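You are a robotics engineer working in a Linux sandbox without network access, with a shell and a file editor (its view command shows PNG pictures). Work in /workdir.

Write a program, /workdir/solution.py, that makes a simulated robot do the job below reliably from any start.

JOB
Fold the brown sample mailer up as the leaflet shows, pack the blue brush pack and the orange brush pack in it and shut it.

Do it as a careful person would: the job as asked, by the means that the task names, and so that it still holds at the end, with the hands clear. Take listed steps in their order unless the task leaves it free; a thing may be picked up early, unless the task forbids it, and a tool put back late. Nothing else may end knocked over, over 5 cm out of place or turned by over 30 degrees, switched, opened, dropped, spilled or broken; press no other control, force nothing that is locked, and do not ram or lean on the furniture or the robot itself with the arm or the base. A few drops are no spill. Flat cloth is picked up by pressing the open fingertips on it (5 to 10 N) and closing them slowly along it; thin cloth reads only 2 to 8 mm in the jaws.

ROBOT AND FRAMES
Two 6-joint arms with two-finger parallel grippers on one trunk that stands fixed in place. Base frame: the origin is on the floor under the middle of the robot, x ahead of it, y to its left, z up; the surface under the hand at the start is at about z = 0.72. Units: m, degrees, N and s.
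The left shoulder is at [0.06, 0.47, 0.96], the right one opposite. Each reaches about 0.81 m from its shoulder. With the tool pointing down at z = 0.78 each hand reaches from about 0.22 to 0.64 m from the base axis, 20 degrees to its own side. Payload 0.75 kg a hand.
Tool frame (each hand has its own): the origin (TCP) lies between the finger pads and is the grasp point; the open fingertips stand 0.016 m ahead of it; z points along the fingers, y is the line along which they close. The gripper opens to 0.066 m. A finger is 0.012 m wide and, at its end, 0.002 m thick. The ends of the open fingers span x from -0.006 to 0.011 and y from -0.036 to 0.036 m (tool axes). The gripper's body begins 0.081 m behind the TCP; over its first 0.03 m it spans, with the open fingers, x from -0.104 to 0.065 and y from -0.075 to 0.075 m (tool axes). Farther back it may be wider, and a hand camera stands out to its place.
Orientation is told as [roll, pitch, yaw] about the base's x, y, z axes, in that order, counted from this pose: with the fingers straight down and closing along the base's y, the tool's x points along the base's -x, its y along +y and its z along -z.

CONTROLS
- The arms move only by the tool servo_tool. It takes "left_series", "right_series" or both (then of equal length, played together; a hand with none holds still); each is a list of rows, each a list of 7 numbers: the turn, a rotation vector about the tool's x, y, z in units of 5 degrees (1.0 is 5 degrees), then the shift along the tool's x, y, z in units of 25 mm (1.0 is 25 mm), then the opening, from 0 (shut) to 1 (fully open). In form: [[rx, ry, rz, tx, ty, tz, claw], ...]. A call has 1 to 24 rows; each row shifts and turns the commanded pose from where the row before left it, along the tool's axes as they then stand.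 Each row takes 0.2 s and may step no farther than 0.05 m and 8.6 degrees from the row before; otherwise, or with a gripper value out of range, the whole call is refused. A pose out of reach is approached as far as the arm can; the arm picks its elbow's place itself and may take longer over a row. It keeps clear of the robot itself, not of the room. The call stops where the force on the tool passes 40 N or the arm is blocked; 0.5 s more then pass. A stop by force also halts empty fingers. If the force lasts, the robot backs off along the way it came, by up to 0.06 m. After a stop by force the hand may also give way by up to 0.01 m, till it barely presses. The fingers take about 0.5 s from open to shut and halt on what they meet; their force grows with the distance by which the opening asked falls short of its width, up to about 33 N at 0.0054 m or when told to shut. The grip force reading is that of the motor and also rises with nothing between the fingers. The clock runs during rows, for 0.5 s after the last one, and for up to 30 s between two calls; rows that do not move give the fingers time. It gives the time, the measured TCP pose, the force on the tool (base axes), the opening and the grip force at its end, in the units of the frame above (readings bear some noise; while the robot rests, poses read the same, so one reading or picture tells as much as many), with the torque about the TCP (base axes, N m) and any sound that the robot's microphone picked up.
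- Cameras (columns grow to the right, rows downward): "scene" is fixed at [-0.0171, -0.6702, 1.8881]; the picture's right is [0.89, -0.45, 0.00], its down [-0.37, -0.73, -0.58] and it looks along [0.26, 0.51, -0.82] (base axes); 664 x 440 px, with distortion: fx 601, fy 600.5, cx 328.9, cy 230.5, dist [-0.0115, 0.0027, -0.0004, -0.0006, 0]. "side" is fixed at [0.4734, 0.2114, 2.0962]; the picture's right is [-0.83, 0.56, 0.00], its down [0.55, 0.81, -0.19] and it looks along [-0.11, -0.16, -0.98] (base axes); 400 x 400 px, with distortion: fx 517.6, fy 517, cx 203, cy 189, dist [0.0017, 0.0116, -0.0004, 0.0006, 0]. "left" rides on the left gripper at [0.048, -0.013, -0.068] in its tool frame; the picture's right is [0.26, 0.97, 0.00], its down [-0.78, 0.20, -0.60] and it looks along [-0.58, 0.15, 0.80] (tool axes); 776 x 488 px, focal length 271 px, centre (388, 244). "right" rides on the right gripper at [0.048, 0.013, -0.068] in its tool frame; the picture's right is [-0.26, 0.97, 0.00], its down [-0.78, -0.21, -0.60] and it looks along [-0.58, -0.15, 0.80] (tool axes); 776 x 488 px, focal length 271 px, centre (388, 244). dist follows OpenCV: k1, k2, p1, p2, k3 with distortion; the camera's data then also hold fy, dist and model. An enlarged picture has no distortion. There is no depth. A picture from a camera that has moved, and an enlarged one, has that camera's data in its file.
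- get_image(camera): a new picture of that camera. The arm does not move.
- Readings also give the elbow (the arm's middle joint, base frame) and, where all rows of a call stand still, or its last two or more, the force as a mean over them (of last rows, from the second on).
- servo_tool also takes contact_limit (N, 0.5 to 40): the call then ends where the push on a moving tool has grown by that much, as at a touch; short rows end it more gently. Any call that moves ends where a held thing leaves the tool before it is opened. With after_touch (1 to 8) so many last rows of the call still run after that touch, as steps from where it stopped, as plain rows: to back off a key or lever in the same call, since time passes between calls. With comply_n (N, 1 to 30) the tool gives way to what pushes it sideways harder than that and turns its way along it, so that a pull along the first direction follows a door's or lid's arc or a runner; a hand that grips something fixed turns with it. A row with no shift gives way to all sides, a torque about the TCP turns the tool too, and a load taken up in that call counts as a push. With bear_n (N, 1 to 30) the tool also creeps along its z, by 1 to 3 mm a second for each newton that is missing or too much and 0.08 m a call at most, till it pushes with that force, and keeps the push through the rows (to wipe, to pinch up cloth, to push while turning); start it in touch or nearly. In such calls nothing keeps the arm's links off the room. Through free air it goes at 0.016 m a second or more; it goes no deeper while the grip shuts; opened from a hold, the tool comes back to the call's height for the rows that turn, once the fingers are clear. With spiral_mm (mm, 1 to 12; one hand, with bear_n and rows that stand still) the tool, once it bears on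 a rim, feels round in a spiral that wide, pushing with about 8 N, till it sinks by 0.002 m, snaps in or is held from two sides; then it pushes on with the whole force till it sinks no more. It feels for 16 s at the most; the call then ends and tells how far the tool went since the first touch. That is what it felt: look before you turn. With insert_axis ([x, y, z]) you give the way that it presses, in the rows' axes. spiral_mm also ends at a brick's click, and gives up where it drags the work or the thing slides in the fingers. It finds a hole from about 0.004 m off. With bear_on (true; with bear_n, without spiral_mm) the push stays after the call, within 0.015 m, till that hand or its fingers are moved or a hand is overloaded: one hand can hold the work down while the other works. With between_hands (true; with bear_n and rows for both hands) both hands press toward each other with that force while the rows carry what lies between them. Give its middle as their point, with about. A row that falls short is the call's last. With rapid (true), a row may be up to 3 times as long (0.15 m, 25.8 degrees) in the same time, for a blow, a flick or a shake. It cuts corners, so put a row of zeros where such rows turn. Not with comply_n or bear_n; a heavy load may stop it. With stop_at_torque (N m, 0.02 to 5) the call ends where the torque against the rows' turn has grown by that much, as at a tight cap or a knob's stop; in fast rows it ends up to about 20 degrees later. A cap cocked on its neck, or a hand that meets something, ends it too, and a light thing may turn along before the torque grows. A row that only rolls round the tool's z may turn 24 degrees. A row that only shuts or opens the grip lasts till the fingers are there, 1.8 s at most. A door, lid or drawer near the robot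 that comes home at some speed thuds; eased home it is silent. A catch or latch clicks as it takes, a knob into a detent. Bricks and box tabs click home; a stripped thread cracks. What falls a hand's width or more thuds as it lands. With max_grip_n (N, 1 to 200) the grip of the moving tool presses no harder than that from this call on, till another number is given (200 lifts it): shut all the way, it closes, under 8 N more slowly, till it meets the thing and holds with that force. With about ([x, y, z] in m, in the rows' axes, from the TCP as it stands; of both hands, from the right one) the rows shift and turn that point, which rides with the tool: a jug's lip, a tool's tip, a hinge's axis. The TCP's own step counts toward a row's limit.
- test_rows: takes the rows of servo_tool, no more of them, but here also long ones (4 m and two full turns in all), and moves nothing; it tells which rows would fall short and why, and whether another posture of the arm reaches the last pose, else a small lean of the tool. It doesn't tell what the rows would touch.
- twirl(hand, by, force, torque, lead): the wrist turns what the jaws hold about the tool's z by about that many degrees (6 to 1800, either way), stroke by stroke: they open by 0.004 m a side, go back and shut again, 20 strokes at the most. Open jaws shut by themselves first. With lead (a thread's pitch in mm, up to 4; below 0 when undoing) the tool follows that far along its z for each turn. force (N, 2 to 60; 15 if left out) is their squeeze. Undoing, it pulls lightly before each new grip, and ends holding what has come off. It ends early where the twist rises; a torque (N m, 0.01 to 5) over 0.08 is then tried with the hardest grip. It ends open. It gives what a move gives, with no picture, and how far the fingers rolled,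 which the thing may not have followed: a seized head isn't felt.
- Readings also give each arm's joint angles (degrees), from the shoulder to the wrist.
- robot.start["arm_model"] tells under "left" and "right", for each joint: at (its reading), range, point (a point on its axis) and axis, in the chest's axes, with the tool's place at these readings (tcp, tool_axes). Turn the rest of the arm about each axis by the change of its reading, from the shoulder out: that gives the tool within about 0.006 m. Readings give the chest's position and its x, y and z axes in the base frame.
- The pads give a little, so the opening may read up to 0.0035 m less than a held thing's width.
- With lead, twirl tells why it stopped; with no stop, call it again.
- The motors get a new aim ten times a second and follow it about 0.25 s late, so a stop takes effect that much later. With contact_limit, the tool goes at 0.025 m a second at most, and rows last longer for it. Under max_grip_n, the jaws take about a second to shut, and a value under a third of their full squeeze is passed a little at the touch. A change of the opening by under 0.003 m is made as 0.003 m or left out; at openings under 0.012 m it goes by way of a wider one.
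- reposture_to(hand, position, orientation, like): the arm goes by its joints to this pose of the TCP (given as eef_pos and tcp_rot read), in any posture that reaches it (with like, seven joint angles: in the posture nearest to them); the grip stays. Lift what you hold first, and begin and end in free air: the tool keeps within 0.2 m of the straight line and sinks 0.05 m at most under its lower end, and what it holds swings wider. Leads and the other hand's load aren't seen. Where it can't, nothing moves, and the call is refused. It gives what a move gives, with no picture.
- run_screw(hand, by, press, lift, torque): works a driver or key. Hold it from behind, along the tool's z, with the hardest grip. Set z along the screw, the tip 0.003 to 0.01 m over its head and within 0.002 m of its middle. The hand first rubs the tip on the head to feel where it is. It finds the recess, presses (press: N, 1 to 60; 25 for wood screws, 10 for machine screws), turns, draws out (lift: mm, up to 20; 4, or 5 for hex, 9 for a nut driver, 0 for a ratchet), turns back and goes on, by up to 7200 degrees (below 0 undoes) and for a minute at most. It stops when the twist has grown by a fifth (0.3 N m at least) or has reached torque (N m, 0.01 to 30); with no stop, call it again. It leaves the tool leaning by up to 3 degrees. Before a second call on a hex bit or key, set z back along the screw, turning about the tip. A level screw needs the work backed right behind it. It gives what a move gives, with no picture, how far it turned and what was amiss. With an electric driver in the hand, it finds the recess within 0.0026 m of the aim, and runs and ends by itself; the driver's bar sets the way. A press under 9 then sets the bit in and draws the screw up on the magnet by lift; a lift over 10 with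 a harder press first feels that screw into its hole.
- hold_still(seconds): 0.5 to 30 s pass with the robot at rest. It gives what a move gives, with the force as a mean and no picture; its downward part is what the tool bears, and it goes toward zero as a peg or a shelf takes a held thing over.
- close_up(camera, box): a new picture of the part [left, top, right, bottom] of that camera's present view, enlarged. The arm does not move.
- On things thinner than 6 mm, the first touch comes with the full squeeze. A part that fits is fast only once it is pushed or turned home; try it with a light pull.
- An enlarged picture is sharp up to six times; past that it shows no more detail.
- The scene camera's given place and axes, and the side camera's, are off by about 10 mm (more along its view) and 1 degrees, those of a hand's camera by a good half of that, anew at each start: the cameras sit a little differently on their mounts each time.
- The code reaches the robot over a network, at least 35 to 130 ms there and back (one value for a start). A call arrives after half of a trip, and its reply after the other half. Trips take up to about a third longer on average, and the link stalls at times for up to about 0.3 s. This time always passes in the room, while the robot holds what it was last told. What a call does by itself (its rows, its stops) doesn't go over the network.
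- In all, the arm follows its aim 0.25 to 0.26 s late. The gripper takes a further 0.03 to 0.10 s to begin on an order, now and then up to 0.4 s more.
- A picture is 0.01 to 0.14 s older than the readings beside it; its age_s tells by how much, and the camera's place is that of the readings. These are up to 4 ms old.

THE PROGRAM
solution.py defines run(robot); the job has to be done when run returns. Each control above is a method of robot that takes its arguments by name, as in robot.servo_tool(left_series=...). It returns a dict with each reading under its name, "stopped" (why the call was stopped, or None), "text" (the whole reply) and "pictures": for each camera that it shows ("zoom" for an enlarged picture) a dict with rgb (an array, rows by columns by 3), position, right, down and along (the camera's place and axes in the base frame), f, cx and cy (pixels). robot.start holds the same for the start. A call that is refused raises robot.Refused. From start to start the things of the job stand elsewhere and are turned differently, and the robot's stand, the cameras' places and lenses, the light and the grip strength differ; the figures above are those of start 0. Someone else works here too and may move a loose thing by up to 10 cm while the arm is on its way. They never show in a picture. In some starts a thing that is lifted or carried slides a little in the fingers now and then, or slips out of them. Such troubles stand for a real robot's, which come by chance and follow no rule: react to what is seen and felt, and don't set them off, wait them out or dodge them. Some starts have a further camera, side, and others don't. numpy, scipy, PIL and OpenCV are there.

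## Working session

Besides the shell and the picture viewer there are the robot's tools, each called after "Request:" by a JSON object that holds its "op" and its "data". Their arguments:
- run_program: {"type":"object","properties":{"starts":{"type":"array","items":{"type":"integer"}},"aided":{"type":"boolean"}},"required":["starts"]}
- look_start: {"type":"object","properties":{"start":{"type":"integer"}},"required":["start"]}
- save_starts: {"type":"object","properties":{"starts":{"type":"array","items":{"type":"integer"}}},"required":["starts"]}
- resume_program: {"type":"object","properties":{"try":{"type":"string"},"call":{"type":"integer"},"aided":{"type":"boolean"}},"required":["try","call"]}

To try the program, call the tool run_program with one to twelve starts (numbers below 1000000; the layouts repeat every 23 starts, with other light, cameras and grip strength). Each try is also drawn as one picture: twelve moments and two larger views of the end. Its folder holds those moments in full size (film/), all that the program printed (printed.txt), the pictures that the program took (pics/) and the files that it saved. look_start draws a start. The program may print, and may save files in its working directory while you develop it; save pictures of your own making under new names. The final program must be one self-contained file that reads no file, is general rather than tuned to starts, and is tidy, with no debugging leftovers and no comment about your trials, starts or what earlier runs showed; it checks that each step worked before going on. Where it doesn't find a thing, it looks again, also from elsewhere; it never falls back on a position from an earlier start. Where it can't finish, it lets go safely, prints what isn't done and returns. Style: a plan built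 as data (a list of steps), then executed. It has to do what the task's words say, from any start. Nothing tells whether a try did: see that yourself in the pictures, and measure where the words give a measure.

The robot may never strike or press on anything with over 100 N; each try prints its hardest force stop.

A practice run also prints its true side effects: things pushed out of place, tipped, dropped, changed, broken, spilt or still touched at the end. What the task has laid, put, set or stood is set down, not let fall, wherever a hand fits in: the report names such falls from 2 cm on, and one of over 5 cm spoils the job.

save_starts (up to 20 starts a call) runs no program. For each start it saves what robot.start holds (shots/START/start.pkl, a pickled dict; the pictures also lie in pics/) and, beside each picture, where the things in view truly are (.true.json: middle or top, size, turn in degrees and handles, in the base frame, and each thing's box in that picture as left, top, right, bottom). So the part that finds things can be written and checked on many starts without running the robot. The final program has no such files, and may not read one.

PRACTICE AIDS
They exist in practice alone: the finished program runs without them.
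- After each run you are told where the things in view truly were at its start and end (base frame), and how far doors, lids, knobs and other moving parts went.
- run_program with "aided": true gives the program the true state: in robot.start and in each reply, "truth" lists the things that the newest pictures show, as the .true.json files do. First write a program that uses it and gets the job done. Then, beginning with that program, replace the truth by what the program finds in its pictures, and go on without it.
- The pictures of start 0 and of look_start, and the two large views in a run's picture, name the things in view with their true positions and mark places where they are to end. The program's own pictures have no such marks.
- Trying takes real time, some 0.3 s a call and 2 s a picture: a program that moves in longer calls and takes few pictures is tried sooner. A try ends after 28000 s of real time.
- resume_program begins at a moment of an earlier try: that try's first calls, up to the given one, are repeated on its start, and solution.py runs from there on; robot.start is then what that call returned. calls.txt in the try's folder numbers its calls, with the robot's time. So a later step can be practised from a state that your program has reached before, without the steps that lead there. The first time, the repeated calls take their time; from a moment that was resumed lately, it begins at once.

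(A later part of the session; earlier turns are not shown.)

```bash
cd /workdir; ls; ls dev; wc -l dev/*.py; ls runs | tail -8
```

```text
dev
pics
runs
shots
show.py
solution.py
start0
CAL.pkl
all.sh
cal.pkl
cals.py
clr.py
drv.py
e1.py
e10.py
e11.py
e12.py
e13.py
e2.py
e20.py
e3.py
e4.py
e5.py
e6.py
e7.py
e8.py
e9.py
flatfit.py
g.py
geo.py
go.py
kin.py
last.sh
lay.json
lay.py
lay2.py
lay3.py
lib0.py
lib1.py
look.py
mk.sh
model.py
mont.py
motion.py
plan.py
rect.py
rect2.py
region.py
rem.py
see.py
sim.py
steps.py
steps_old1.py
t.py
t10.py
t11.py
t2.py
t3.py
t4.py
t5.py
t6.py
t7.py
t8.py
t9.py
top.py
track.py
true_poses.npy
x1.py
x2.py
x3.py
x4.py
     1 dev/cals.py
    37 dev/clr.py
    15 dev/drv.py
    17 dev/e1.py
    22 dev/e10.py
    15 dev/e11.py
    29 dev/e12.py
    30 dev/e13.py
    19 dev/e2.py
     8 dev/e20.py
    13 dev/e3.py
    14 dev/e4.py
     6 dev/e5.py
    29 dev/e6.py
    18 dev/e7.py
    16 dev/e8.py
    23 dev/e9.py
    42 dev/flatfit.py
    17 dev/g.py
    33 dev/geo.py
     7 dev/go.py
    25 dev/kin.py
    22 dev/lay.py
    22 dev/lay2.py
    28 dev/lay3.py
    53 dev/lib0.py
    30 dev/lib1.py
    52 dev/look.py
    66 dev/model.py
    12 dev/mont.py
   158 dev/motion.py
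    75 dev/plan.py
    20 dev/rect.py
    48 dev/rect2.py
    29 dev/region.py
    28 dev/rem.py
   130 dev/see.py
   179 dev/sim.py
   188 dev/steps.py
   188 dev/steps_old1.py
    21 dev/t.py
    19 dev/t10.py
    18 dev/t11.py
    20 dev/t2.py
    21 dev/t3.py
    16 dev/t4.py
    12 dev/t5.py
    11 dev/t6.py
    16 dev/t7.py
    14 dev/t8.py
     8 dev/t9.py
    10 dev/top.py
    38 dev/track.py
    15 dev/x1.py
     6 dev/x2.py
     5 dev/x3.py
     1 dev/x4.py
  2015 total
043_start8
043_start9
044_start12
045_start21
046_start12
046_start2
046_start21
047_start12
```

```bash
cd /workdir/dev; cat lib0.py kin.py model.py
```

```text
import numpy as np, json, pickle, cv2
from scipy.spatial.transform import Rotation as Rot
from PIL import Image
np.set_printoptions(precision=4,suppress=True,linewidth=160)
R0=np.diag([-1.,1.,-1.])
def rpy2R(r): return Rot.from_euler('xyz',r,degrees=True).as_matrix()@R0
def R2rpy(R): return Rot.from_matrix(R@R0).as_euler('xyz',degrees=True)
def rv(R): return Rot.from_matrix(R).as_rotvec()
def ex(v): return Rot.from_rotvec(v).as_matrix()
def unit(v): v=np.asarray(v,float); return v/np.linalg.norm(v)
def odd(r):
    for l in r['text'].split('\n'):
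        if not l.startswith(('left_','right_','clock','chest','left joints allow','right joints allow')) and 'of its own' not in l: print('  !',l)
class Bot:
    def __init__(s,robot):
        s.r=robot; s.last=robot.start; s.cmd={}; s.claw={}
        for h in ('left','right'):
            s.cmd[h]=s.pose(h); s.claw[h]=min(1,s.last[h+'_grip_width']/0.066)
    def pose(s,h): return np.array(s.last[h+'_eef_pos']),rpy2R(s.last[h+'_tcp_rot'])
    def rows(s,h,wps,step=0.03,ang=7):
        p,R=s.cmd[h]; c=s.claw[h]; out=[]
        for w in wps:
            p1=p if w[0] is None else np.array(w[0],float); R1=R if w[1] is None else w[1]; c1=c if len(w)<3 or w[2] is None else w[2]
            d=rv(R.T@R1); n=int(max(1,np.ceil(np.linalg.norm(p1-p)/step),np.ceil(np.degrees(np.linalg.norm(d))/ang)))
            dp=(p1-p)/n
            for i in range(n):
                out.append(list(np.degrees(d/n)/5)+list(R.T@dp/0.025)+[c1]); R=R@ex(d/n); p=p+dp
            c=c1
        s.cmd[h]=(p,R); s.claw[h]=c
        return out
    def go(s,left=None,right=None,step=0.03,ang=7,**kw):
        ser={h:s.rows(h,w,step,ang) for h,w in (('left',left),('right',right)) if w}
        n=max(len(v) for v in ser.values())
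        for h,v in ser.items(): v+= [[0]*6+[v[-1][6]]]*(n-len(v))
        for i in range(0,n,24):
            s.last=s.r.servo_tool(**{h+'_series':[[float(x) for x in r] for r in v[i:i+24]] for h,v in ser.items()},**kw)
            odd(s.last)
            if 'out of reach' in s.last['text']: raise RuntimeError('short')
            if s.last['stopped']: break
        return s.last
    def err(s,h):
        p,R=s.pose(h); pc,Rc=s.cmd[h]
        return 'err mm %s deg %s F %s'%(np.round((p-pc)*1000,1),np.round(np.degrees(rv(R@Rc.T)),1),s.last[h+'_wrist_force'])
def proj(pic,P):
    d=np.asarray(P)-pic['position']; z=d@pic['along']
    return np.stack([pic['cx']+pic['f']*(d@pic['right'])/z,pic['cy']+pic['f']*(d@pic['down'])/z],-1)
def zoom_at(robot,cam,P,half):
    pic=robot.start['pictures'][cam]; u=proj(pic,P); h,w=pic['rgb'].shape[:2]
    r=half*pic['f']/((P-pic['position'])@pic['along']); ry=r*h/w
    cx=np.clip(u[0],r,w-r); cy=np.clip(u[1],ry,h-ry)
    return robot.close_up(camera=cam,box=[int(cx-r),int(cy-ry),int(cx+r),int(cy+ry)])
def frame(z,y):
    z=unit(z); y=unit(y-z*(np.dot(y,z))); return np.stack([np.cross(y,z),y,z],1)
UP,FORE,HAND=np.hypot(.3,.06),.3,.1997
BEND=np.degrees(np.arctan2(.06,.3))
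def ik(h,p,R,flip=False):
    """joint angles (6) as read, for the wrist-down posture; None if out of reach"""
    sg=1 if h=='left' else -1
    w=np.asarray(p)-HAND*R[:,2]-[.06,.47*sg,.96]
    az=np.arctan2(w[1],w[0]); r=np.hypot(w[0],w[1]); d=np.hypot(r,w[2])
    c=(d*d-UP*UP-FORE*FORE)/(2*UP*FORE)
    if abs(c)>1: return None
    e=np.arccos(c); a=np.arctan2(r,w[2])-np.arctan2(FORE*np.sin(e),UP+FORE*np.cos(e))
    F=ex([0,0,az])@ex([0,a+e,0])   # z along the forearm
    Q=F.T@R
    q6=np.arccos(np.clip(Q[2,2],-1,1)); q5=np.arctan2(Q[1,2],Q[0,2]); q7=np.arctan2(Q[2,1],-Q[2,0])
    if flip: q5,q6,q7=q5-np.sign(q5)*np.pi,-q6,q7-np.sign(q7)*np.pi
    return np.array([-sg*np.degrees(az),np.degrees(a)-BEND,np.degrees(e)+BEND,-sg*np.degrees(q5),np.degrees(q6),-np.degrees(q7)*sg])
def fk(h,q,full=False):
    sg=1 if h=='left' else -1; a=np.radians(q); p=np.array([.06,.47*sg,.96]); R=np.eye(3); J=[]
    for ax,ang,off in (((0,0,-sg),a[0],(0,0,0)),((0,1,0),a[1],(.06,0,.3)),((0,1,0),a[2],(0,0,.3)),((0,0,-sg),a[3],(0,0,0)),((0,1,0),a[4],(0,0,HAND)),((0,0,-sg),a[5],(0,0,0))):
        J.append((p,R@ax)); R=R@ex(np.array(ax)*ang); p=p+R@off
    return (p,R,J) if full else (p,R)
def gravity(h,q):
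    """torque of gravity about each joint"""
    p,R,J=fk(h,q,True); sh,el,wr=J[1][0],J[2][0],J[4][0]
    mass=[(0.79,sh+(el-sh)*0.68,1),(0.32,el+(wr-el)*0.35,2),(0.41,el+(wr-el)*0.84,3),(0.115,wr+R[:,2]*0.047,4),(0.6,p+R@[-0.012,0,-0.095],5)]
    return np.array([sum(m*np.cross(c-o,[0,0,-9.81])@ax for m,c,k in mass if k>=j) for j,(o,ax) in enumerate(J)])
from scipy.ndimage import map_coordinates, gaussian_filter1d
THICK=0.0027
def _mirror(half): return half+[(x,-y) for x,y in half[::-1]]
def _panels():
    """name -> (parent, hinge point, hinge axis, outline); mm, on the flat blank"""
    P={'floor':(None,(0,0),(0,1),_mirror([(-51.5,93.3),(51.5,93.3)])),
       'front':('floor',(-51.5,0),(0,1),_mirror([(-51.5,90),(-113.9,90),(-113.9,11.5),(-108,10),(-103.5,4.5)])),
       'back':('floor',(51.5,0),(0,-1),_mirror([(51.5,90),(114.5,90)])),
       'lid':('back',(114.5,0),(0,-1),_mirror([(114.5,82),(214.1,82)])),
       'tuck':('lid',(214.1,0),(0,-1),_mirror([(214.1,78.6),(251,78.6),(259,77),(265.5,72.5),(270.3,66),(272,58)]))}
    for n,s in (('L',1),('R',-1)):
        def add(name,parent,y,pts): P[name+n]=(parent,(0,s*y),(s,0),[(a,s*b) for a,b in pts])
        ear=[(54.8,90),(54.8,134),(58.8,138),(96.5,138),(111,113),(112.6,90)]
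        add('fear','front',90,[(-a,b) for a,b in ear]); add('bear','back',90,ear)
        add('wing','lid',82,[(117.5,82),(118.5,91),(122,101),(128,111),(136,119.5),(147,128.5),(160,137),(189.3,137),(209,82)])
        add('outer','floor',93.3,[(-52.9,93.3),(52.9,93.3),(52.9,156.3),(-52.9,156.3)])
        add('top','outer'+n,156.3,[(-48.8,156.3),(48.8,156.3),(48.6,163),(-48.6,163)])
        add('inner','top'+n,163,[(-48.6,163),(48.6,163),(46,224.8),(10,224.8),(8.5,227.8),(-8.5,227.8),(-10,224.8),(-46,224.8)])
    return P
PANELS=_panels(); NAMES=list(PANELS); HINGES=NAMES[1:]
def rot(axis,a):
    x,y,z=axis; K=np.array([[0,-z,y],[z,0,-x],[-y,x,0.]]); return np.eye(3)+np.sin(a)*K+(1-np.cos(a))*K@K
def panel_frames(ang):
    """rotation and shift that take each panel's flat points (mid plane z=0) to the mailer's frame"""
    Rs,ts={},{}
    for n,(par,h,ax,_) in PANELS.items():
        if par is None: Rs[n],ts[n]=np.eye(3),np.array([0,0,THICK/2]); continue
        r=rot((*ax,0),np.radians(ang.get(n,0))); h=np.array([*h,0])/1000
        Rs[n]=Rs[par]@r; ts[n]=ts[par]+Rs[par]@(h-r@h)
    return np.array([Rs[n] for n in NAMES]),np.array([ts[n] for n in NAMES])
def _samples(step=5.):
    S=[]; masks=np.zeros((len(NAMES),420,480),np.uint8)
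    for i,n in enumerate(NAMES):
        poly=np.array(PANELS[n][3],float)
        cv2.fillPoly(masks[i],[np.round((poly[:,::-1]+[240,130])*16).astype(np.int32)],1,shift=4)
        sgn=np.sign(np.sum(poly[:,0]*np.roll(poly[:,1],-1)-poly[:,1]*np.roll(poly[:,0],-1)))
        loops=[(poly,sgn)]
        if n=='floor': loops+=[(np.array([(-10.9,s*87.7-2.1),(10.9,s*87.7-2.1),(10.9,s*87.7+2.1),(-10.9,s*87.7+2.1)]),-1) for s in (1,-1)]
        for pl,sg in loops:
            for a,b in zip(pl,np.roll(pl,-1,0)):
                L=np.linalg.norm(b-a); d=(b-a)/L; k=max(1,int(round(L/step)))
                for u in (np.arange(k)+.5)/k:
                    p=a+u*(b-a); hinge=-1
                    for j,m in enumerate(NAMES):
                        par,h,ax,o=PANELS[m]
                        if par and (m==n or par==n) and abs(d@ax)>.999 and abs((p-h)@[ax[1],ax[0]])<.2 and sg==sgn and pl is poly:
                            along=np.array(o)@ax
                            if along.min()<p@ax<along.max(): hinge=j
                    S.append((i,*p,*d,sg*d[1],-sg*d[0],hinge))
    S=np.array(S); z=np.zeros((len(S),1))
    return S[:,0].astype(int),np.hstack([S[:,1:3]/1000,z]),np.hstack([S[:,3:5],z]),np.hstack([S[:,5:7],z]),S[:,7].astype(int),masks
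S_PANEL,S_POINT,S_DIR,S_OUT,S_HINGE,MASKS=_samples()
def hidden(P,eye,Rs,ts,own,slack=0.002):
    """which points are hidden from the eye by a panel"""
    out=np.zeros(len(P),bool); far=np.linalg.norm(P-eye,axis=1)
    for i in range(len(NAMES)):
        e=(eye-ts[i])@Rs[i]; q=(P-ts[i])@Rs[i]
        with np.errstate(all='ignore'): u=e[2]/(e[2]-q[:,2])
        ok=(u>0)&((1-u)*far>slack)&(own!=i)
        h=np.round((e+np.where(ok,u,0)[:,None]*(q-e))[:,:2]*1000+[130,240]).astype(int)
        ok&=(h>=0).all(1)&(h<[420,480]).all(1)
        out[ok]|=MASKS[i,h[ok,0],h[ok,1]]>0
    return out
def brownness(rgb):
    g=cv2.GaussianBlur(rgb.astype(np.float32),(0,0),0.7)
    return g
```

```bash
cd /workdir/dev; cat motion.py plan.py
```

```text
import re
SAG=np.array([0,0.2,0.13,0.3,0.3,0]); PLAY=np.array([0.19,0.45,0.1,0.22,0.27,0.22]); PLAY_LOAD=np.array([0,0.1,0.1,0,0,0])
KP=np.array([2.7,4.8,4.5,1.5,2.8,0.5])
MOUNT={'left':(np.array([0.0475,-0.0126,-0.0687]),ex([-0.5440,-0.4179,1.2643])),'right':(np.array([0.0475,0.0126,-0.0674]),ex([-0.4483,-0.5819,1.7593]))}
LOW,HIGH=np.array([-170,-100,25,-171,-101,-171]),np.array([170,67,170,170,123,171])
HANDS=('left','right'); SIDE={'left':1,'right':-1}; OTHER={'left':'right','right':'left'}; TABLE=0.72
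OFFLINE=False
class Short(Exception): pass
def load(h,q,F):
    p,R,J=fk(h,q,True); p=p+R[:,2]*0.016
    return np.array([np.cross(ax,p-o)@F for o,ax in J])
def attitude(body,mount):
    z=-unit(body); x=-unit(mount-z*np.dot(mount,z)); return np.stack([x,np.cross(z,x),z],1)
class Arm:
    def __init__(s,h): s.h=h; s.cal=np.zeros(12); s.side=np.zeros(6); s.offset=np.array([0,0.15,-0.1,0,0,0]); s.bear=np.zeros(3); s.shots=[]; s.cast=None
    def read(s,r):
        h=s.h; s.rp,s.rR=np.array(r[h+'_eef_pos']),rpy2R(r[h+'_tcp_rot']); s.flip=r[h+'_joint angles'][5]<0; s.q=ik(h,s.rp,s.rR,s.flip)
        s.width=r[h+'_grip_width']*1000; s.force=np.array(r[h+'_wrist_force']); s.torque=np.array(r[h+'_wrist_torque']); s.grip=r[h+'_gripper_force']
    @property
    def pose(s): return fk(s.h,s.q+s.cal[:6])
    def camera(s,q=None):
        p,R=fk(s.h,(s.q if q is None else q)+s.cal[:6]); return R@ex(s.cal[6:9])@MOUNT[s.h][1],p+R@(MOUNT[s.h][0]+s.cal[9:12])
    def joints(s,p,R,flip=None):
        q=ik(s.h,p,R,s.flip if flip is None else flip)
        if q is None: raise Short('%s out of reach'%s.h)
        q=q-s.cal[:6]
        if abs(q[4])<8 or (q<LOW).any() or (q>HIGH).any(): raise Short('%s joint limit %s'%(s.h,q.round()))
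        return q
    def order(s,q):
        g=gravity(s.h,q); return q-SAG*g-s.offset+(PLAY+PLAY_LOAD*abs(g))*s.side+load(s.h,q,s.bear)/KP
class Rig:
    def __init__(s,robot):
        s.r=robot; s.arm={h:Arm(h) for h in HANDS}; s.T={}; s.n=0; s.take(robot.start)
        for a in s.arm.values(): a.claw=min(66,a.width); a.goal=a.pose; a.qg=a.q.copy(); a.cmd=(a.rp,a.rR); a.qc=a.q.copy()
    def take(s,r):
        s.last=r
        for a in s.arm.values(): a.read(r)
        s.upd(r); odd(r)
    def swing(s,h,q,depth=0):
        """go straight to these joint angles"""
        a=s.arm[h]; a.side=np.clip(a.side+(q-a.q)/0.5,-1,1); a.bear=np.zeros(3)
        try: s.aim(h,a.order(q))
        except s.r.Refused as why:
            print('   refused',why)
            if depth>1: raise Short(str(why))
            s.swing(h,(a.q+q)/2,depth+1); s.swing(h,q,depth+1)
        a.goal=fk(h,q+a.cal[:6]); a.qg=q
    def aim(s,h,q):
        a=s.arm[h]; p,R=fk(h,q); s.take(s.r.reposture_to(hand=h,position=p.tolist(),orientation=R2rpy(R).tolist(),like=[*q[:2],0,*q[2:]])); a.cmd=p,R; a.qc=q
    def send(s,orders,rest=2,resume=True,**kw):
        """orders: hand -> list of (joint order, opening), all of one length"""
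        hands=list(orders); steps=list(zip(*orders.values())); steps+=steps[-1:]*rest; slipped=False
        while steps:
            ser={h:[] for h in hands}; owner=[]; cmd={h:s.arm[h].cmd for h in hands}
            for i,step in enumerate(steps):
                ends={h:fk(h,q) for h,(q,_) in zip(hands,step)}
                n=int(1+max(max(np.linalg.norm(p-cmd[h][0])/0.046,np.linalg.norm(rv(cmd[h][1].T@R))/0.143) for h,(p,R) in ends.items()))
                if len(owner)+n>24: break
                for h,(q,c) in zip(hands,step):
                    (p,R),(p1,R1)=cmd[h],ends[h]; turn=rv(R.T@R1)/n
                    for k in range(n):
                        ser[h].append(np.round([*np.degrees(turn)/5,*R.T@(p1-p)/n/0.025,np.clip(c/66,0,1)],7).tolist()); R=R@ex(turn)
                cmd=ends; owner+=[i]*n
            before={h:(a.rp,a.rR) for h,a in s.arm.items() if h not in hands}
            s.take(s.r.servo_tool(**{h+'_series':v for h,v in ser.items()},**kw)); why=s.last['stopped']; done=owner[-1]
            if why:
                row=re.search(r'row (\d+)',why); done=owner[min(int(row[1]),len(owner))-1] if row else done
            for h,(q,c) in zip(hands,steps[done]): a=s.arm[h]; a.cmd=cmd[h]; a.claw=c; a.qc=q
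            if why and 'held thing left' in why:
                slipped=True; steps=steps[done:]*resume
                for h,pose in before.items(): a=s.arm[h]; a.cmd=pose; s.send({h:[(a.qc,a.claw)]},rest=0)
                for h in hands: s.aim(h,s.arm[h].qc)
            elif why or 'out of reach' in s.last['text']: raise Short(why)
            else: steps=steps[done+1:]
        return slipped
    def move(s,step=0.01,ang=4,joint=False,free=False,soft=0.1,kw={},**paths):
        tracks={h:[] for h in paths}; at={h:(*s.arm[h].goal,s.arm[h].claw,s.arm[h].qg) for h in paths}
        for i in range(max(map(len,paths.values()))):
            to={h:w[min(i,len(w)-1)] for h,w in paths.items()}; to={h:(*w,s.arm[h].joints(*w[:2])) for h,w in to.items()}
            n=int(1+max(max(np.linalg.norm(p1-p)/step,np.degrees(np.linalg.norm(rv(R.T@R1)))/ang,abs(c1-c)/2000/step,abs(q1-q).max()/(ang if joint else 10)) for (p,R,c,q),(p1,R1,c1,q1) in zip(at.values(),to.values())))
            for h in paths:
                (p,R,c,q),(p1,R1,c1,q1)=at[h],to[h]; d=rv(R.T@R1)
                tracks[h]+=[(q+(q1-q)*u if joint else s.arm[h].joints(p+(p1-p)*u,R@ex(d*u)),c+(c1-c)*u) for u in np.arange(1,n+1)/n]
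            at=to
        orders={h:[] for h in paths}
        for h in paths:
            a=s.arm[h]; was=a.qg if a.bear.any() else a.q; a.goal=at[h][:2]; a.qg=at[h][3]
            for q,c in tracks[h]:
                a.side=np.clip(a.side+(q-was)/soft,-1,1); was=q; orders[h].append((a.order(q),c))
        s.send(orders,**kw)
        if free:
            for h in paths: a=s.arm[h]; a.offset+=0.3*np.clip(a.q-a.qg,-0.4,0.4)*(abs(a.side)>0.99)
    def here(s,h,shift=(0,0,0),back=0,width=None):
        a=s.arm[h]; p,R=a.goal; return p+(s.M@shift-R[:,2]*back)/1000,R,a.claw if width is None else width
    def settle(s,*hands,tol=0.001,tries=4):
        for _ in range(tries):
            todo={h:[s.here(h)] for h in hands if np.linalg.norm(s.arm[h].pose[0]-s.arm[h].goal[0])>tol}
            if not todo: break
            s.move(free=True,**todo)
    def press(s,tries=5,**forces):
        """lean on what the fingertips meet, with about this force (base axes)"""
        for _ in range(tries):
            orders={}; was={h:s.arm[h].pose[0] for h in forces}
            for h,F in forces.items():
                a=s.arm[h]; a.bear=np.array(F,float); a.side=np.clip(load(h,a.q,a.bear)/0.4,-1,1); orders[h]=[(a.order(a.q),a.claw)]
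            s.send(orders)
            for h in list(forces):
                a=s.arm[h]; a.goal=a.pose; a.qg=a.q.copy()
                if (a.pose[0]-was[h])@unit(forces[h])<0.0006: del forces[h]
            if not forces: break
    def ease(s,h,bear,width,rows=6,share=0.5,**kw):
        """gently take the weight off fingertips that stand on something"""
        a=s.arm[h]; a.goal=a.pose; a.qg=a.q.copy(); a.bear=np.array(bear,float); a.side=share*np.clip(load(h,a.q,UPWARD*5)/0.4,-1,1); dq=a.order(a.q)-a.qc
        s.send({h:[(a.qc+dq*k/rows,width) for k in range(1,rows+1)]},**kw)
    def finger(s,h,way):
        """where the tip of the finger on that side is (mm, mailer frame)"""
        a=s.arm[h]; p,R=a.pose; return (p+R@[0.004,np.sign(R[:,1]@s.M@way)*a.width/2000,0.016]-s.c)@s.M*1000
    def jaws(s,h,width,force=200): a=s.arm[h]; s.send({h:[(a.qc,width)]},max_grip_n=force)
    def wait(s,t): s.take(s.r.hold_still(seconds=t))
    def tip(s,P,body,mount,width=0,finger=None):
        R=s.M@attitude(body,np.array(mount,float)); side=0 if finger is None else np.sign(R[:,1]@s.M@finger)
        return s.c+(s.M@P-R@[4,side*width/2,16])/1000,R,width
    def on(s,panel,angles,P,body,mount,width=0,finger=None):
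        Rs,ts=panel_frames(angles); R,t=Rs[NAMES.index(panel)],ts[NAMES.index(panel)]
        return s.tip(R@P+t*1000,R@body,R@mount,width,None if finger is None else R@finger)
    # ---- development aids
    def upd(s,r):
        for t in r.get('truth') or []: s.T[t['name'].replace('brown sample mailer','').strip()]=t
    def look(s):
        m=s.T['']; g=getattr(s,'gauge',np.zeros(3)); s.M=ex([0,0,np.radians(m['yaw']+90+g[2])]); s.c=np.array([*(m['centre'][:2]+g[:2]),TABLE])
        s.ang={k:s.T[v]['now'] if v in s.T else 0 for k,v in LONG.items()}
    def keep(s,view,cam):
        s.n+=1; pickle.dump(dict(call=s.r.n,cam=cam,f=view.f,centre=view.centre,R=view.R,p=view.p,T=dict(s.T),tag=s.tag,wanted=getattr(s,'wanted',()),gauge=getattr(s,'gauge',None),arms={h:dict(q=a.q,cal=a.cal,width=a.width,cast=a.cast) for h,a in s.arm.items()},pose=pose_of(s) if hasattr(s,'c') else None,ang=dict(s.ang)),open('k%03d.pkl'%s.r.n,'wb'))
    def compare(s):
        m=s.T['']; s.gauge=np.r_[(s.c-m['centre'])[:2],(np.degrees(rv(s.M)[2])-m['yaw']-90+180)%360-180]; print('   vs truth',((s.c-m['centre'])[:2]*1000).round(1),round((np.degrees(rv(s.M)[2])-m['yaw']-90+180)%360-180,1),*[(a.cal*np.repeat([1,1,57.3,1000],3)).round(1) for a in s.arm.values()])
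    def tipnow(s,h):
        a=s.arm[h]; p,R=a.pose; return ((p+R@np.array([0.004,0,0.016])-s.c)@s.M*1000).round(0).astype(int)
    def st(s,h): a=s.arm[h]; return '%s%s F%s w%.0f'%(h[0],s.tipnow(h),(a.force@s.M).round(0).astype(int),a.width)
    def angles(s):
        m=s.T['']; A={k:s.T[v]['now'] for k,v in LONG.items() if v in s.T}; old=getattr(s,'told',{}); ch={k:v for k,v in A.items() if abs(v-old.get(k,0))>0.9}; s.told={**old,**ch}
        return ' '.join('%s=%.0f'%kv for kv in ch.items())+' |m %s %.0f t%d'%(((np.array(m['centre'])+getattr(s,'gauge',np.zeros(3))*[1,1,0]-s.c)@s.M*1000).round().astype(int)[:2],(m['yaw']+90-np.degrees(rv(s.M)[2])+180)%360-180,m['tilt'])
    def note(s,tag,*hands,**view):
        print(tag,*[s.st(h) for h in hands],s.angles(),s.r.report() if OFFLINE else '')
        if view and OFFLINE: s.r.view(tag,**view)
    def shot(s,tag,cam='scene',half=0.2,at=(0,0,60)):
        if OFFLINE: return
        if cam in('scene','side'):
            s.r.start['pictures']=s.r.start.get('pictures') or {}
            if cam not in s.r.start['pictures']: s.r.start['pictures'][cam]=s.r.get_image(camera=cam)['pictures'][cam]
            r=zoom_at(s.r,cam,s.c+s.M@at/1000,half)
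        else: r=s.r.get_image(camera=cam)
        s.upd(r); pic=r['pictures'].get('zoom') or r['pictures'][cam]; s.n+=1
        Image.fromarray(pic['rgb']).save('v%02d_%s_%s.png'%(s.n,tag,cam))
        pickle.dump(dict(pic={k:v for k,v in pic.items() if k!='rgb'},T=s.T,cam=cam,q={h:a.q for h,a in s.arm.items()},cal={h:a.cal for h,a in s.arm.items()},w={h:a.width for h,a in s.arm.items()},c=s.c,M=s.M),open('v%02d_%s_%s.pkl'%(s.n,tag,cam),'wb'))
LONG={'front':'front wall','back':'back wall','lid':'lid','tuck':'tuck flap'}
for n,s in (('L','left'),('R','right')):
    for k,v in dict(fear='front ear',bear='back ear',wing='lid wing',outer='outer wall',top='wall top',inner='inner wall').items(): LONG[k+n]=s+' '+v
sin=lambda a:np.sin(np.radians(a)); cos=lambda a:np.cos(np.radians(a))
UPWARD=np.array([0,0,1.])
from scipy.ndimage import distance_transform_edt
from scipy.spatial import cKDTree
OUTSIDE=np.array([distance_transform_edt(m==0) for m in MASKS],np.float32)
def edges(*spans,step=14):
    G=np.stack(np.meshgrid(*[np.linspace(a,b,max(2,int((b-a)/step)+1)) for a,b in spans],indexing='ij'),-1); k=np.zeros(G.shape[:3],int)
    k[[0,-1]]+=1; k[:,[0,-1]]+=1; k[:,:,[0,-1]]+=1; return G[k>=2]
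def hand_points(h,width=0):
    y=-13*SIDE[h]; P=[edges((-30,30),(-76,76),(-100,-70)),edges((-104,-30),(-24,24),(-135,-81)),edges((30,66),(y-14,y+14),(-95,-72)),edges((-30,30),(-40,40),(-280,-130),step=30)]
    for t in np.arange(78,21,-8):
        x0,x1,y=[np.interp(t,[0,20,56,66],v) for v in ((-1,-9,-24,-28),(9,16,30,34),(2,10.6,26,26))]; P.insert(0,[(x,s*(y+width/2),16-t) for x in (x0,4,x1) for s in (1,-1)])
    return np.vstack(P)
def clearance(P,angles,pushed=(),nearest=24,spare=5):
    """how far sets of points (mm, mailer frame) keep from the raised panels, and how deep they reach through the pushed one"""
    Rs,ts=panel_frames(angles); d=P[...,2].copy(); through=np.zeros(len(P))
    for n,R,t,out in zip(NAMES,Rs,ts*1000,OUTSIDE):
        if R[2,2]>0.99 and t[2]<8 and n not in pushed: continue
        q=(P-t)@R; u=q[...,:2]+[130,240]; c=np.clip(u,0,[419,479]); beside=out[c[...,0].astype(int),c[...,1].astype(int)]+np.abs(u-c).sum(-1)
        if n in pushed: through=np.maximum(through,np.where((beside<2)&(q[...,2]<12),q[...,2]+2,0).max(1))
        else:
            d=np.minimum(d,np.hypot(beside,q[...,2])+np.where(np.arange(P.shape[1])<nearest,spare,0))
            depth=np.where(beside<1,q[...,2],0)[:,nearest:]; through=np.maximum(through,np.minimum(depth.max(1),-depth.min(1)))
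    return d.min(-1),np.maximum(through,0)
def ikv(h,p,R,flip):
    sg=SIDE[h]; w=p-HAND*R[:,:,2]-[.06,.47*sg,.96]
    az=np.arctan2(w[:,1],w[:,0]); r=np.hypot(w[:,0],w[:,1]); c=(r*r+w[:,2]**2-UP*UP-FORE*FORE)/(2*UP*FORE); e=np.arccos(np.clip(c,-1,1)); a=np.arctan2(r,w[:,2])-np.arctan2(FORE*np.sin(e),UP+FORE*np.cos(e))
    Q=Rot.from_euler('ZY',np.stack([az,a+e],1)).as_matrix().transpose(0,2,1)@R
    q6=np.arccos(np.clip(Q[:,2,2],-1,1)); q5=np.arctan2(Q[:,1,2],Q[:,0,2]); q7=np.arctan2(Q[:,2,1],-Q[:,2,0])
    if flip: q5,q6,q7=q5-np.sign(q5)*np.pi,-q6,q7-np.sign(q7)*np.pi
    return np.degrees(np.stack([-sg*az,a,e,-sg*q5,q6,-q7*sg],1))+[0,-BEND,BEND,0,0,0]
def room(b,h,p,R,flip):
    """joint angles for poses, and how many degrees they have to spare"""
    q=ikv(h,p,R,flip)-b.arm[h].cal[:6]; p,R=fkv(h,q)[:2]; B=p[:,None]+BODY@R.transpose(0,2,1)
    return q,np.minimum.reduce([(q-LOW).min(1),(HIGH-q).min(1),abs(q[:,4])-12,600*np.maximum(B[...,0]-0.179,B[...,2]-0.855).min(1)])
def tilted(t,az): return ex(np.radians(t)*np.array([-sin(az),cos(az),0]))
ATTITUDES=np.array([tilted(t,az)@attitude(UPWARD,np.array([cos(r),sin(r),0])) for t in range(0,66,8) for az in np.linspace(0,360,int(30*sin(t))+1,endpoint=False) for r in range(0,360,20)])
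def steer(b,h,stations,keep=400,rigid=False,holding=False):
    """for each station (poses, opening, angles, pushed panel, dislike) pick the pose that keeps the hand clear and the joints free"""
    p,R=b.arm[OTHER[h]].goal; other=cKDTree(((p-b.c)*1000+hand_points(OTHER[h],b.arm[OTHER[h]].claw)@R.T)@b.M); plans=[]
    for flip in [b.arm[h].flip] if holding else (False,True):
        trail=[]
        for p,R,width,angles,pushed,dislike in stations:
            q,spare=room(b,h,p,R,flip)
            if len(trail) in (0,len(stations)-1) and not holding: spare=np.minimum(spare,room(b,h,p+UPWARD*0.07-R[:,:,2]*0.035,R,flip)[1])
            i=np.nonzero(spare>0)[0]
            if not len(i): break
            P=((p[i,None]-b.c)*1000+hand_points(h,width)@R[i].transpose(0,2,1))@b.M; gap,through=clearance(P,{**b.ang,**angles},pushed)
            apart=other.query(P[:,::3],distance_upper_bound=60)[0].min(1)
            cost=(np.maximum(16-gap,0)/3)**2+(through/2)**2+(np.maximum(14-P[:,24:,2].min(1),0)/1.2)**2+(np.maximum(45-apart,0)/5)**2+(np.maximum(12-spare[i],0)/4)**2+(dislike+np.zeros(len(p)))[i]
            if trail:
                links=total[:,None]+(((last[:,None]-q[i][None]).astype(np.float32)/20)**2).sum(-1)+1e4*rigid*(trail[-1][0][:,None]!=i); came=links.argmin(0); cost=cost+links.min(0)
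            else: came=i*0; cost=cost+holding*(((b.arm[h].qg-q[i])/3)**2).sum(-1)
            k=np.argsort(cost)[:keep]; total,last=cost[k],q[i[k]]; trail.append((i[k],came[k],gap[k]))
        else:
            j=0; way=[]; gaps=[]
            for (i,came,gap),st in zip(trail[::-1],stations[::-1]): way.insert(0,(st[0][i[j]],st[1][i[j]],st[2])); gaps.insert(0,int(gap[j])); j=came[j]
            plans.append((total[0]+3*(flip!=b.arm[h].flip),flip,way,gaps))
    if not plans: raise Short('no way for the %s hand'%h)
    cost,flip,way,gaps=min(plans,key=lambda x:x[0])
    print('   steer %.0f'%cost,flip,gaps,*['(%.0f,%.0f,%.0f)'%(np.degrees(np.arccos(-R[2,2])),np.degrees(np.arctan2(-R[1,2],-R[0,2])),np.degrees(np.arctan2(-R[1,0],-R[0,0]))) for R in [b.M.T@w[1] for w in way[::3]]])
    return way,flip
def poke(b,P,angles,pushed,dislike=0):
    """a station for the shut fingertips at P, in any attitude"""
    R=b.M@ATTITUDES; return b.c+(b.M@P-R@[4,0,16])/1000,R,0,angles,pushed,dislike
def point(panel,angles,P):
    Rs,ts=panel_frames(angles); i=NAMES.index(panel); return Rs[i]@P+ts[i]*1000
def leaned(b,P,body,across,width,angles,pushed=(),most=40,dislike=0,scale=25):
    """a station for the finger on the side 'across' at P; the hand may lean about the line along which it closes"""
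    across=unit(across); leans=np.arange(-most,most+1,8); side=np.cross(body,across)
    ws=[b.tip(P,ex(across*np.radians(t))@body,ex(across*np.radians(t))@side*m,width,across) for t in leans for m in (1,-1)]
    return np.array([w[0] for w in ws]),np.array([w[1] for w in ws]),width,angles,pushed,np.repeat((leans/scale)**2,2)+dislike
def carried(b,station,route):
    """the stations that one becomes as the mailer follows a route"""
    p,R=station[:2]
    return [(c+(p-b.c)@b.M@M.T,M@b.M.T@R,0,dict.fromkeys(HINGES,0),(),0) for M,c in map(turned,route)]
```

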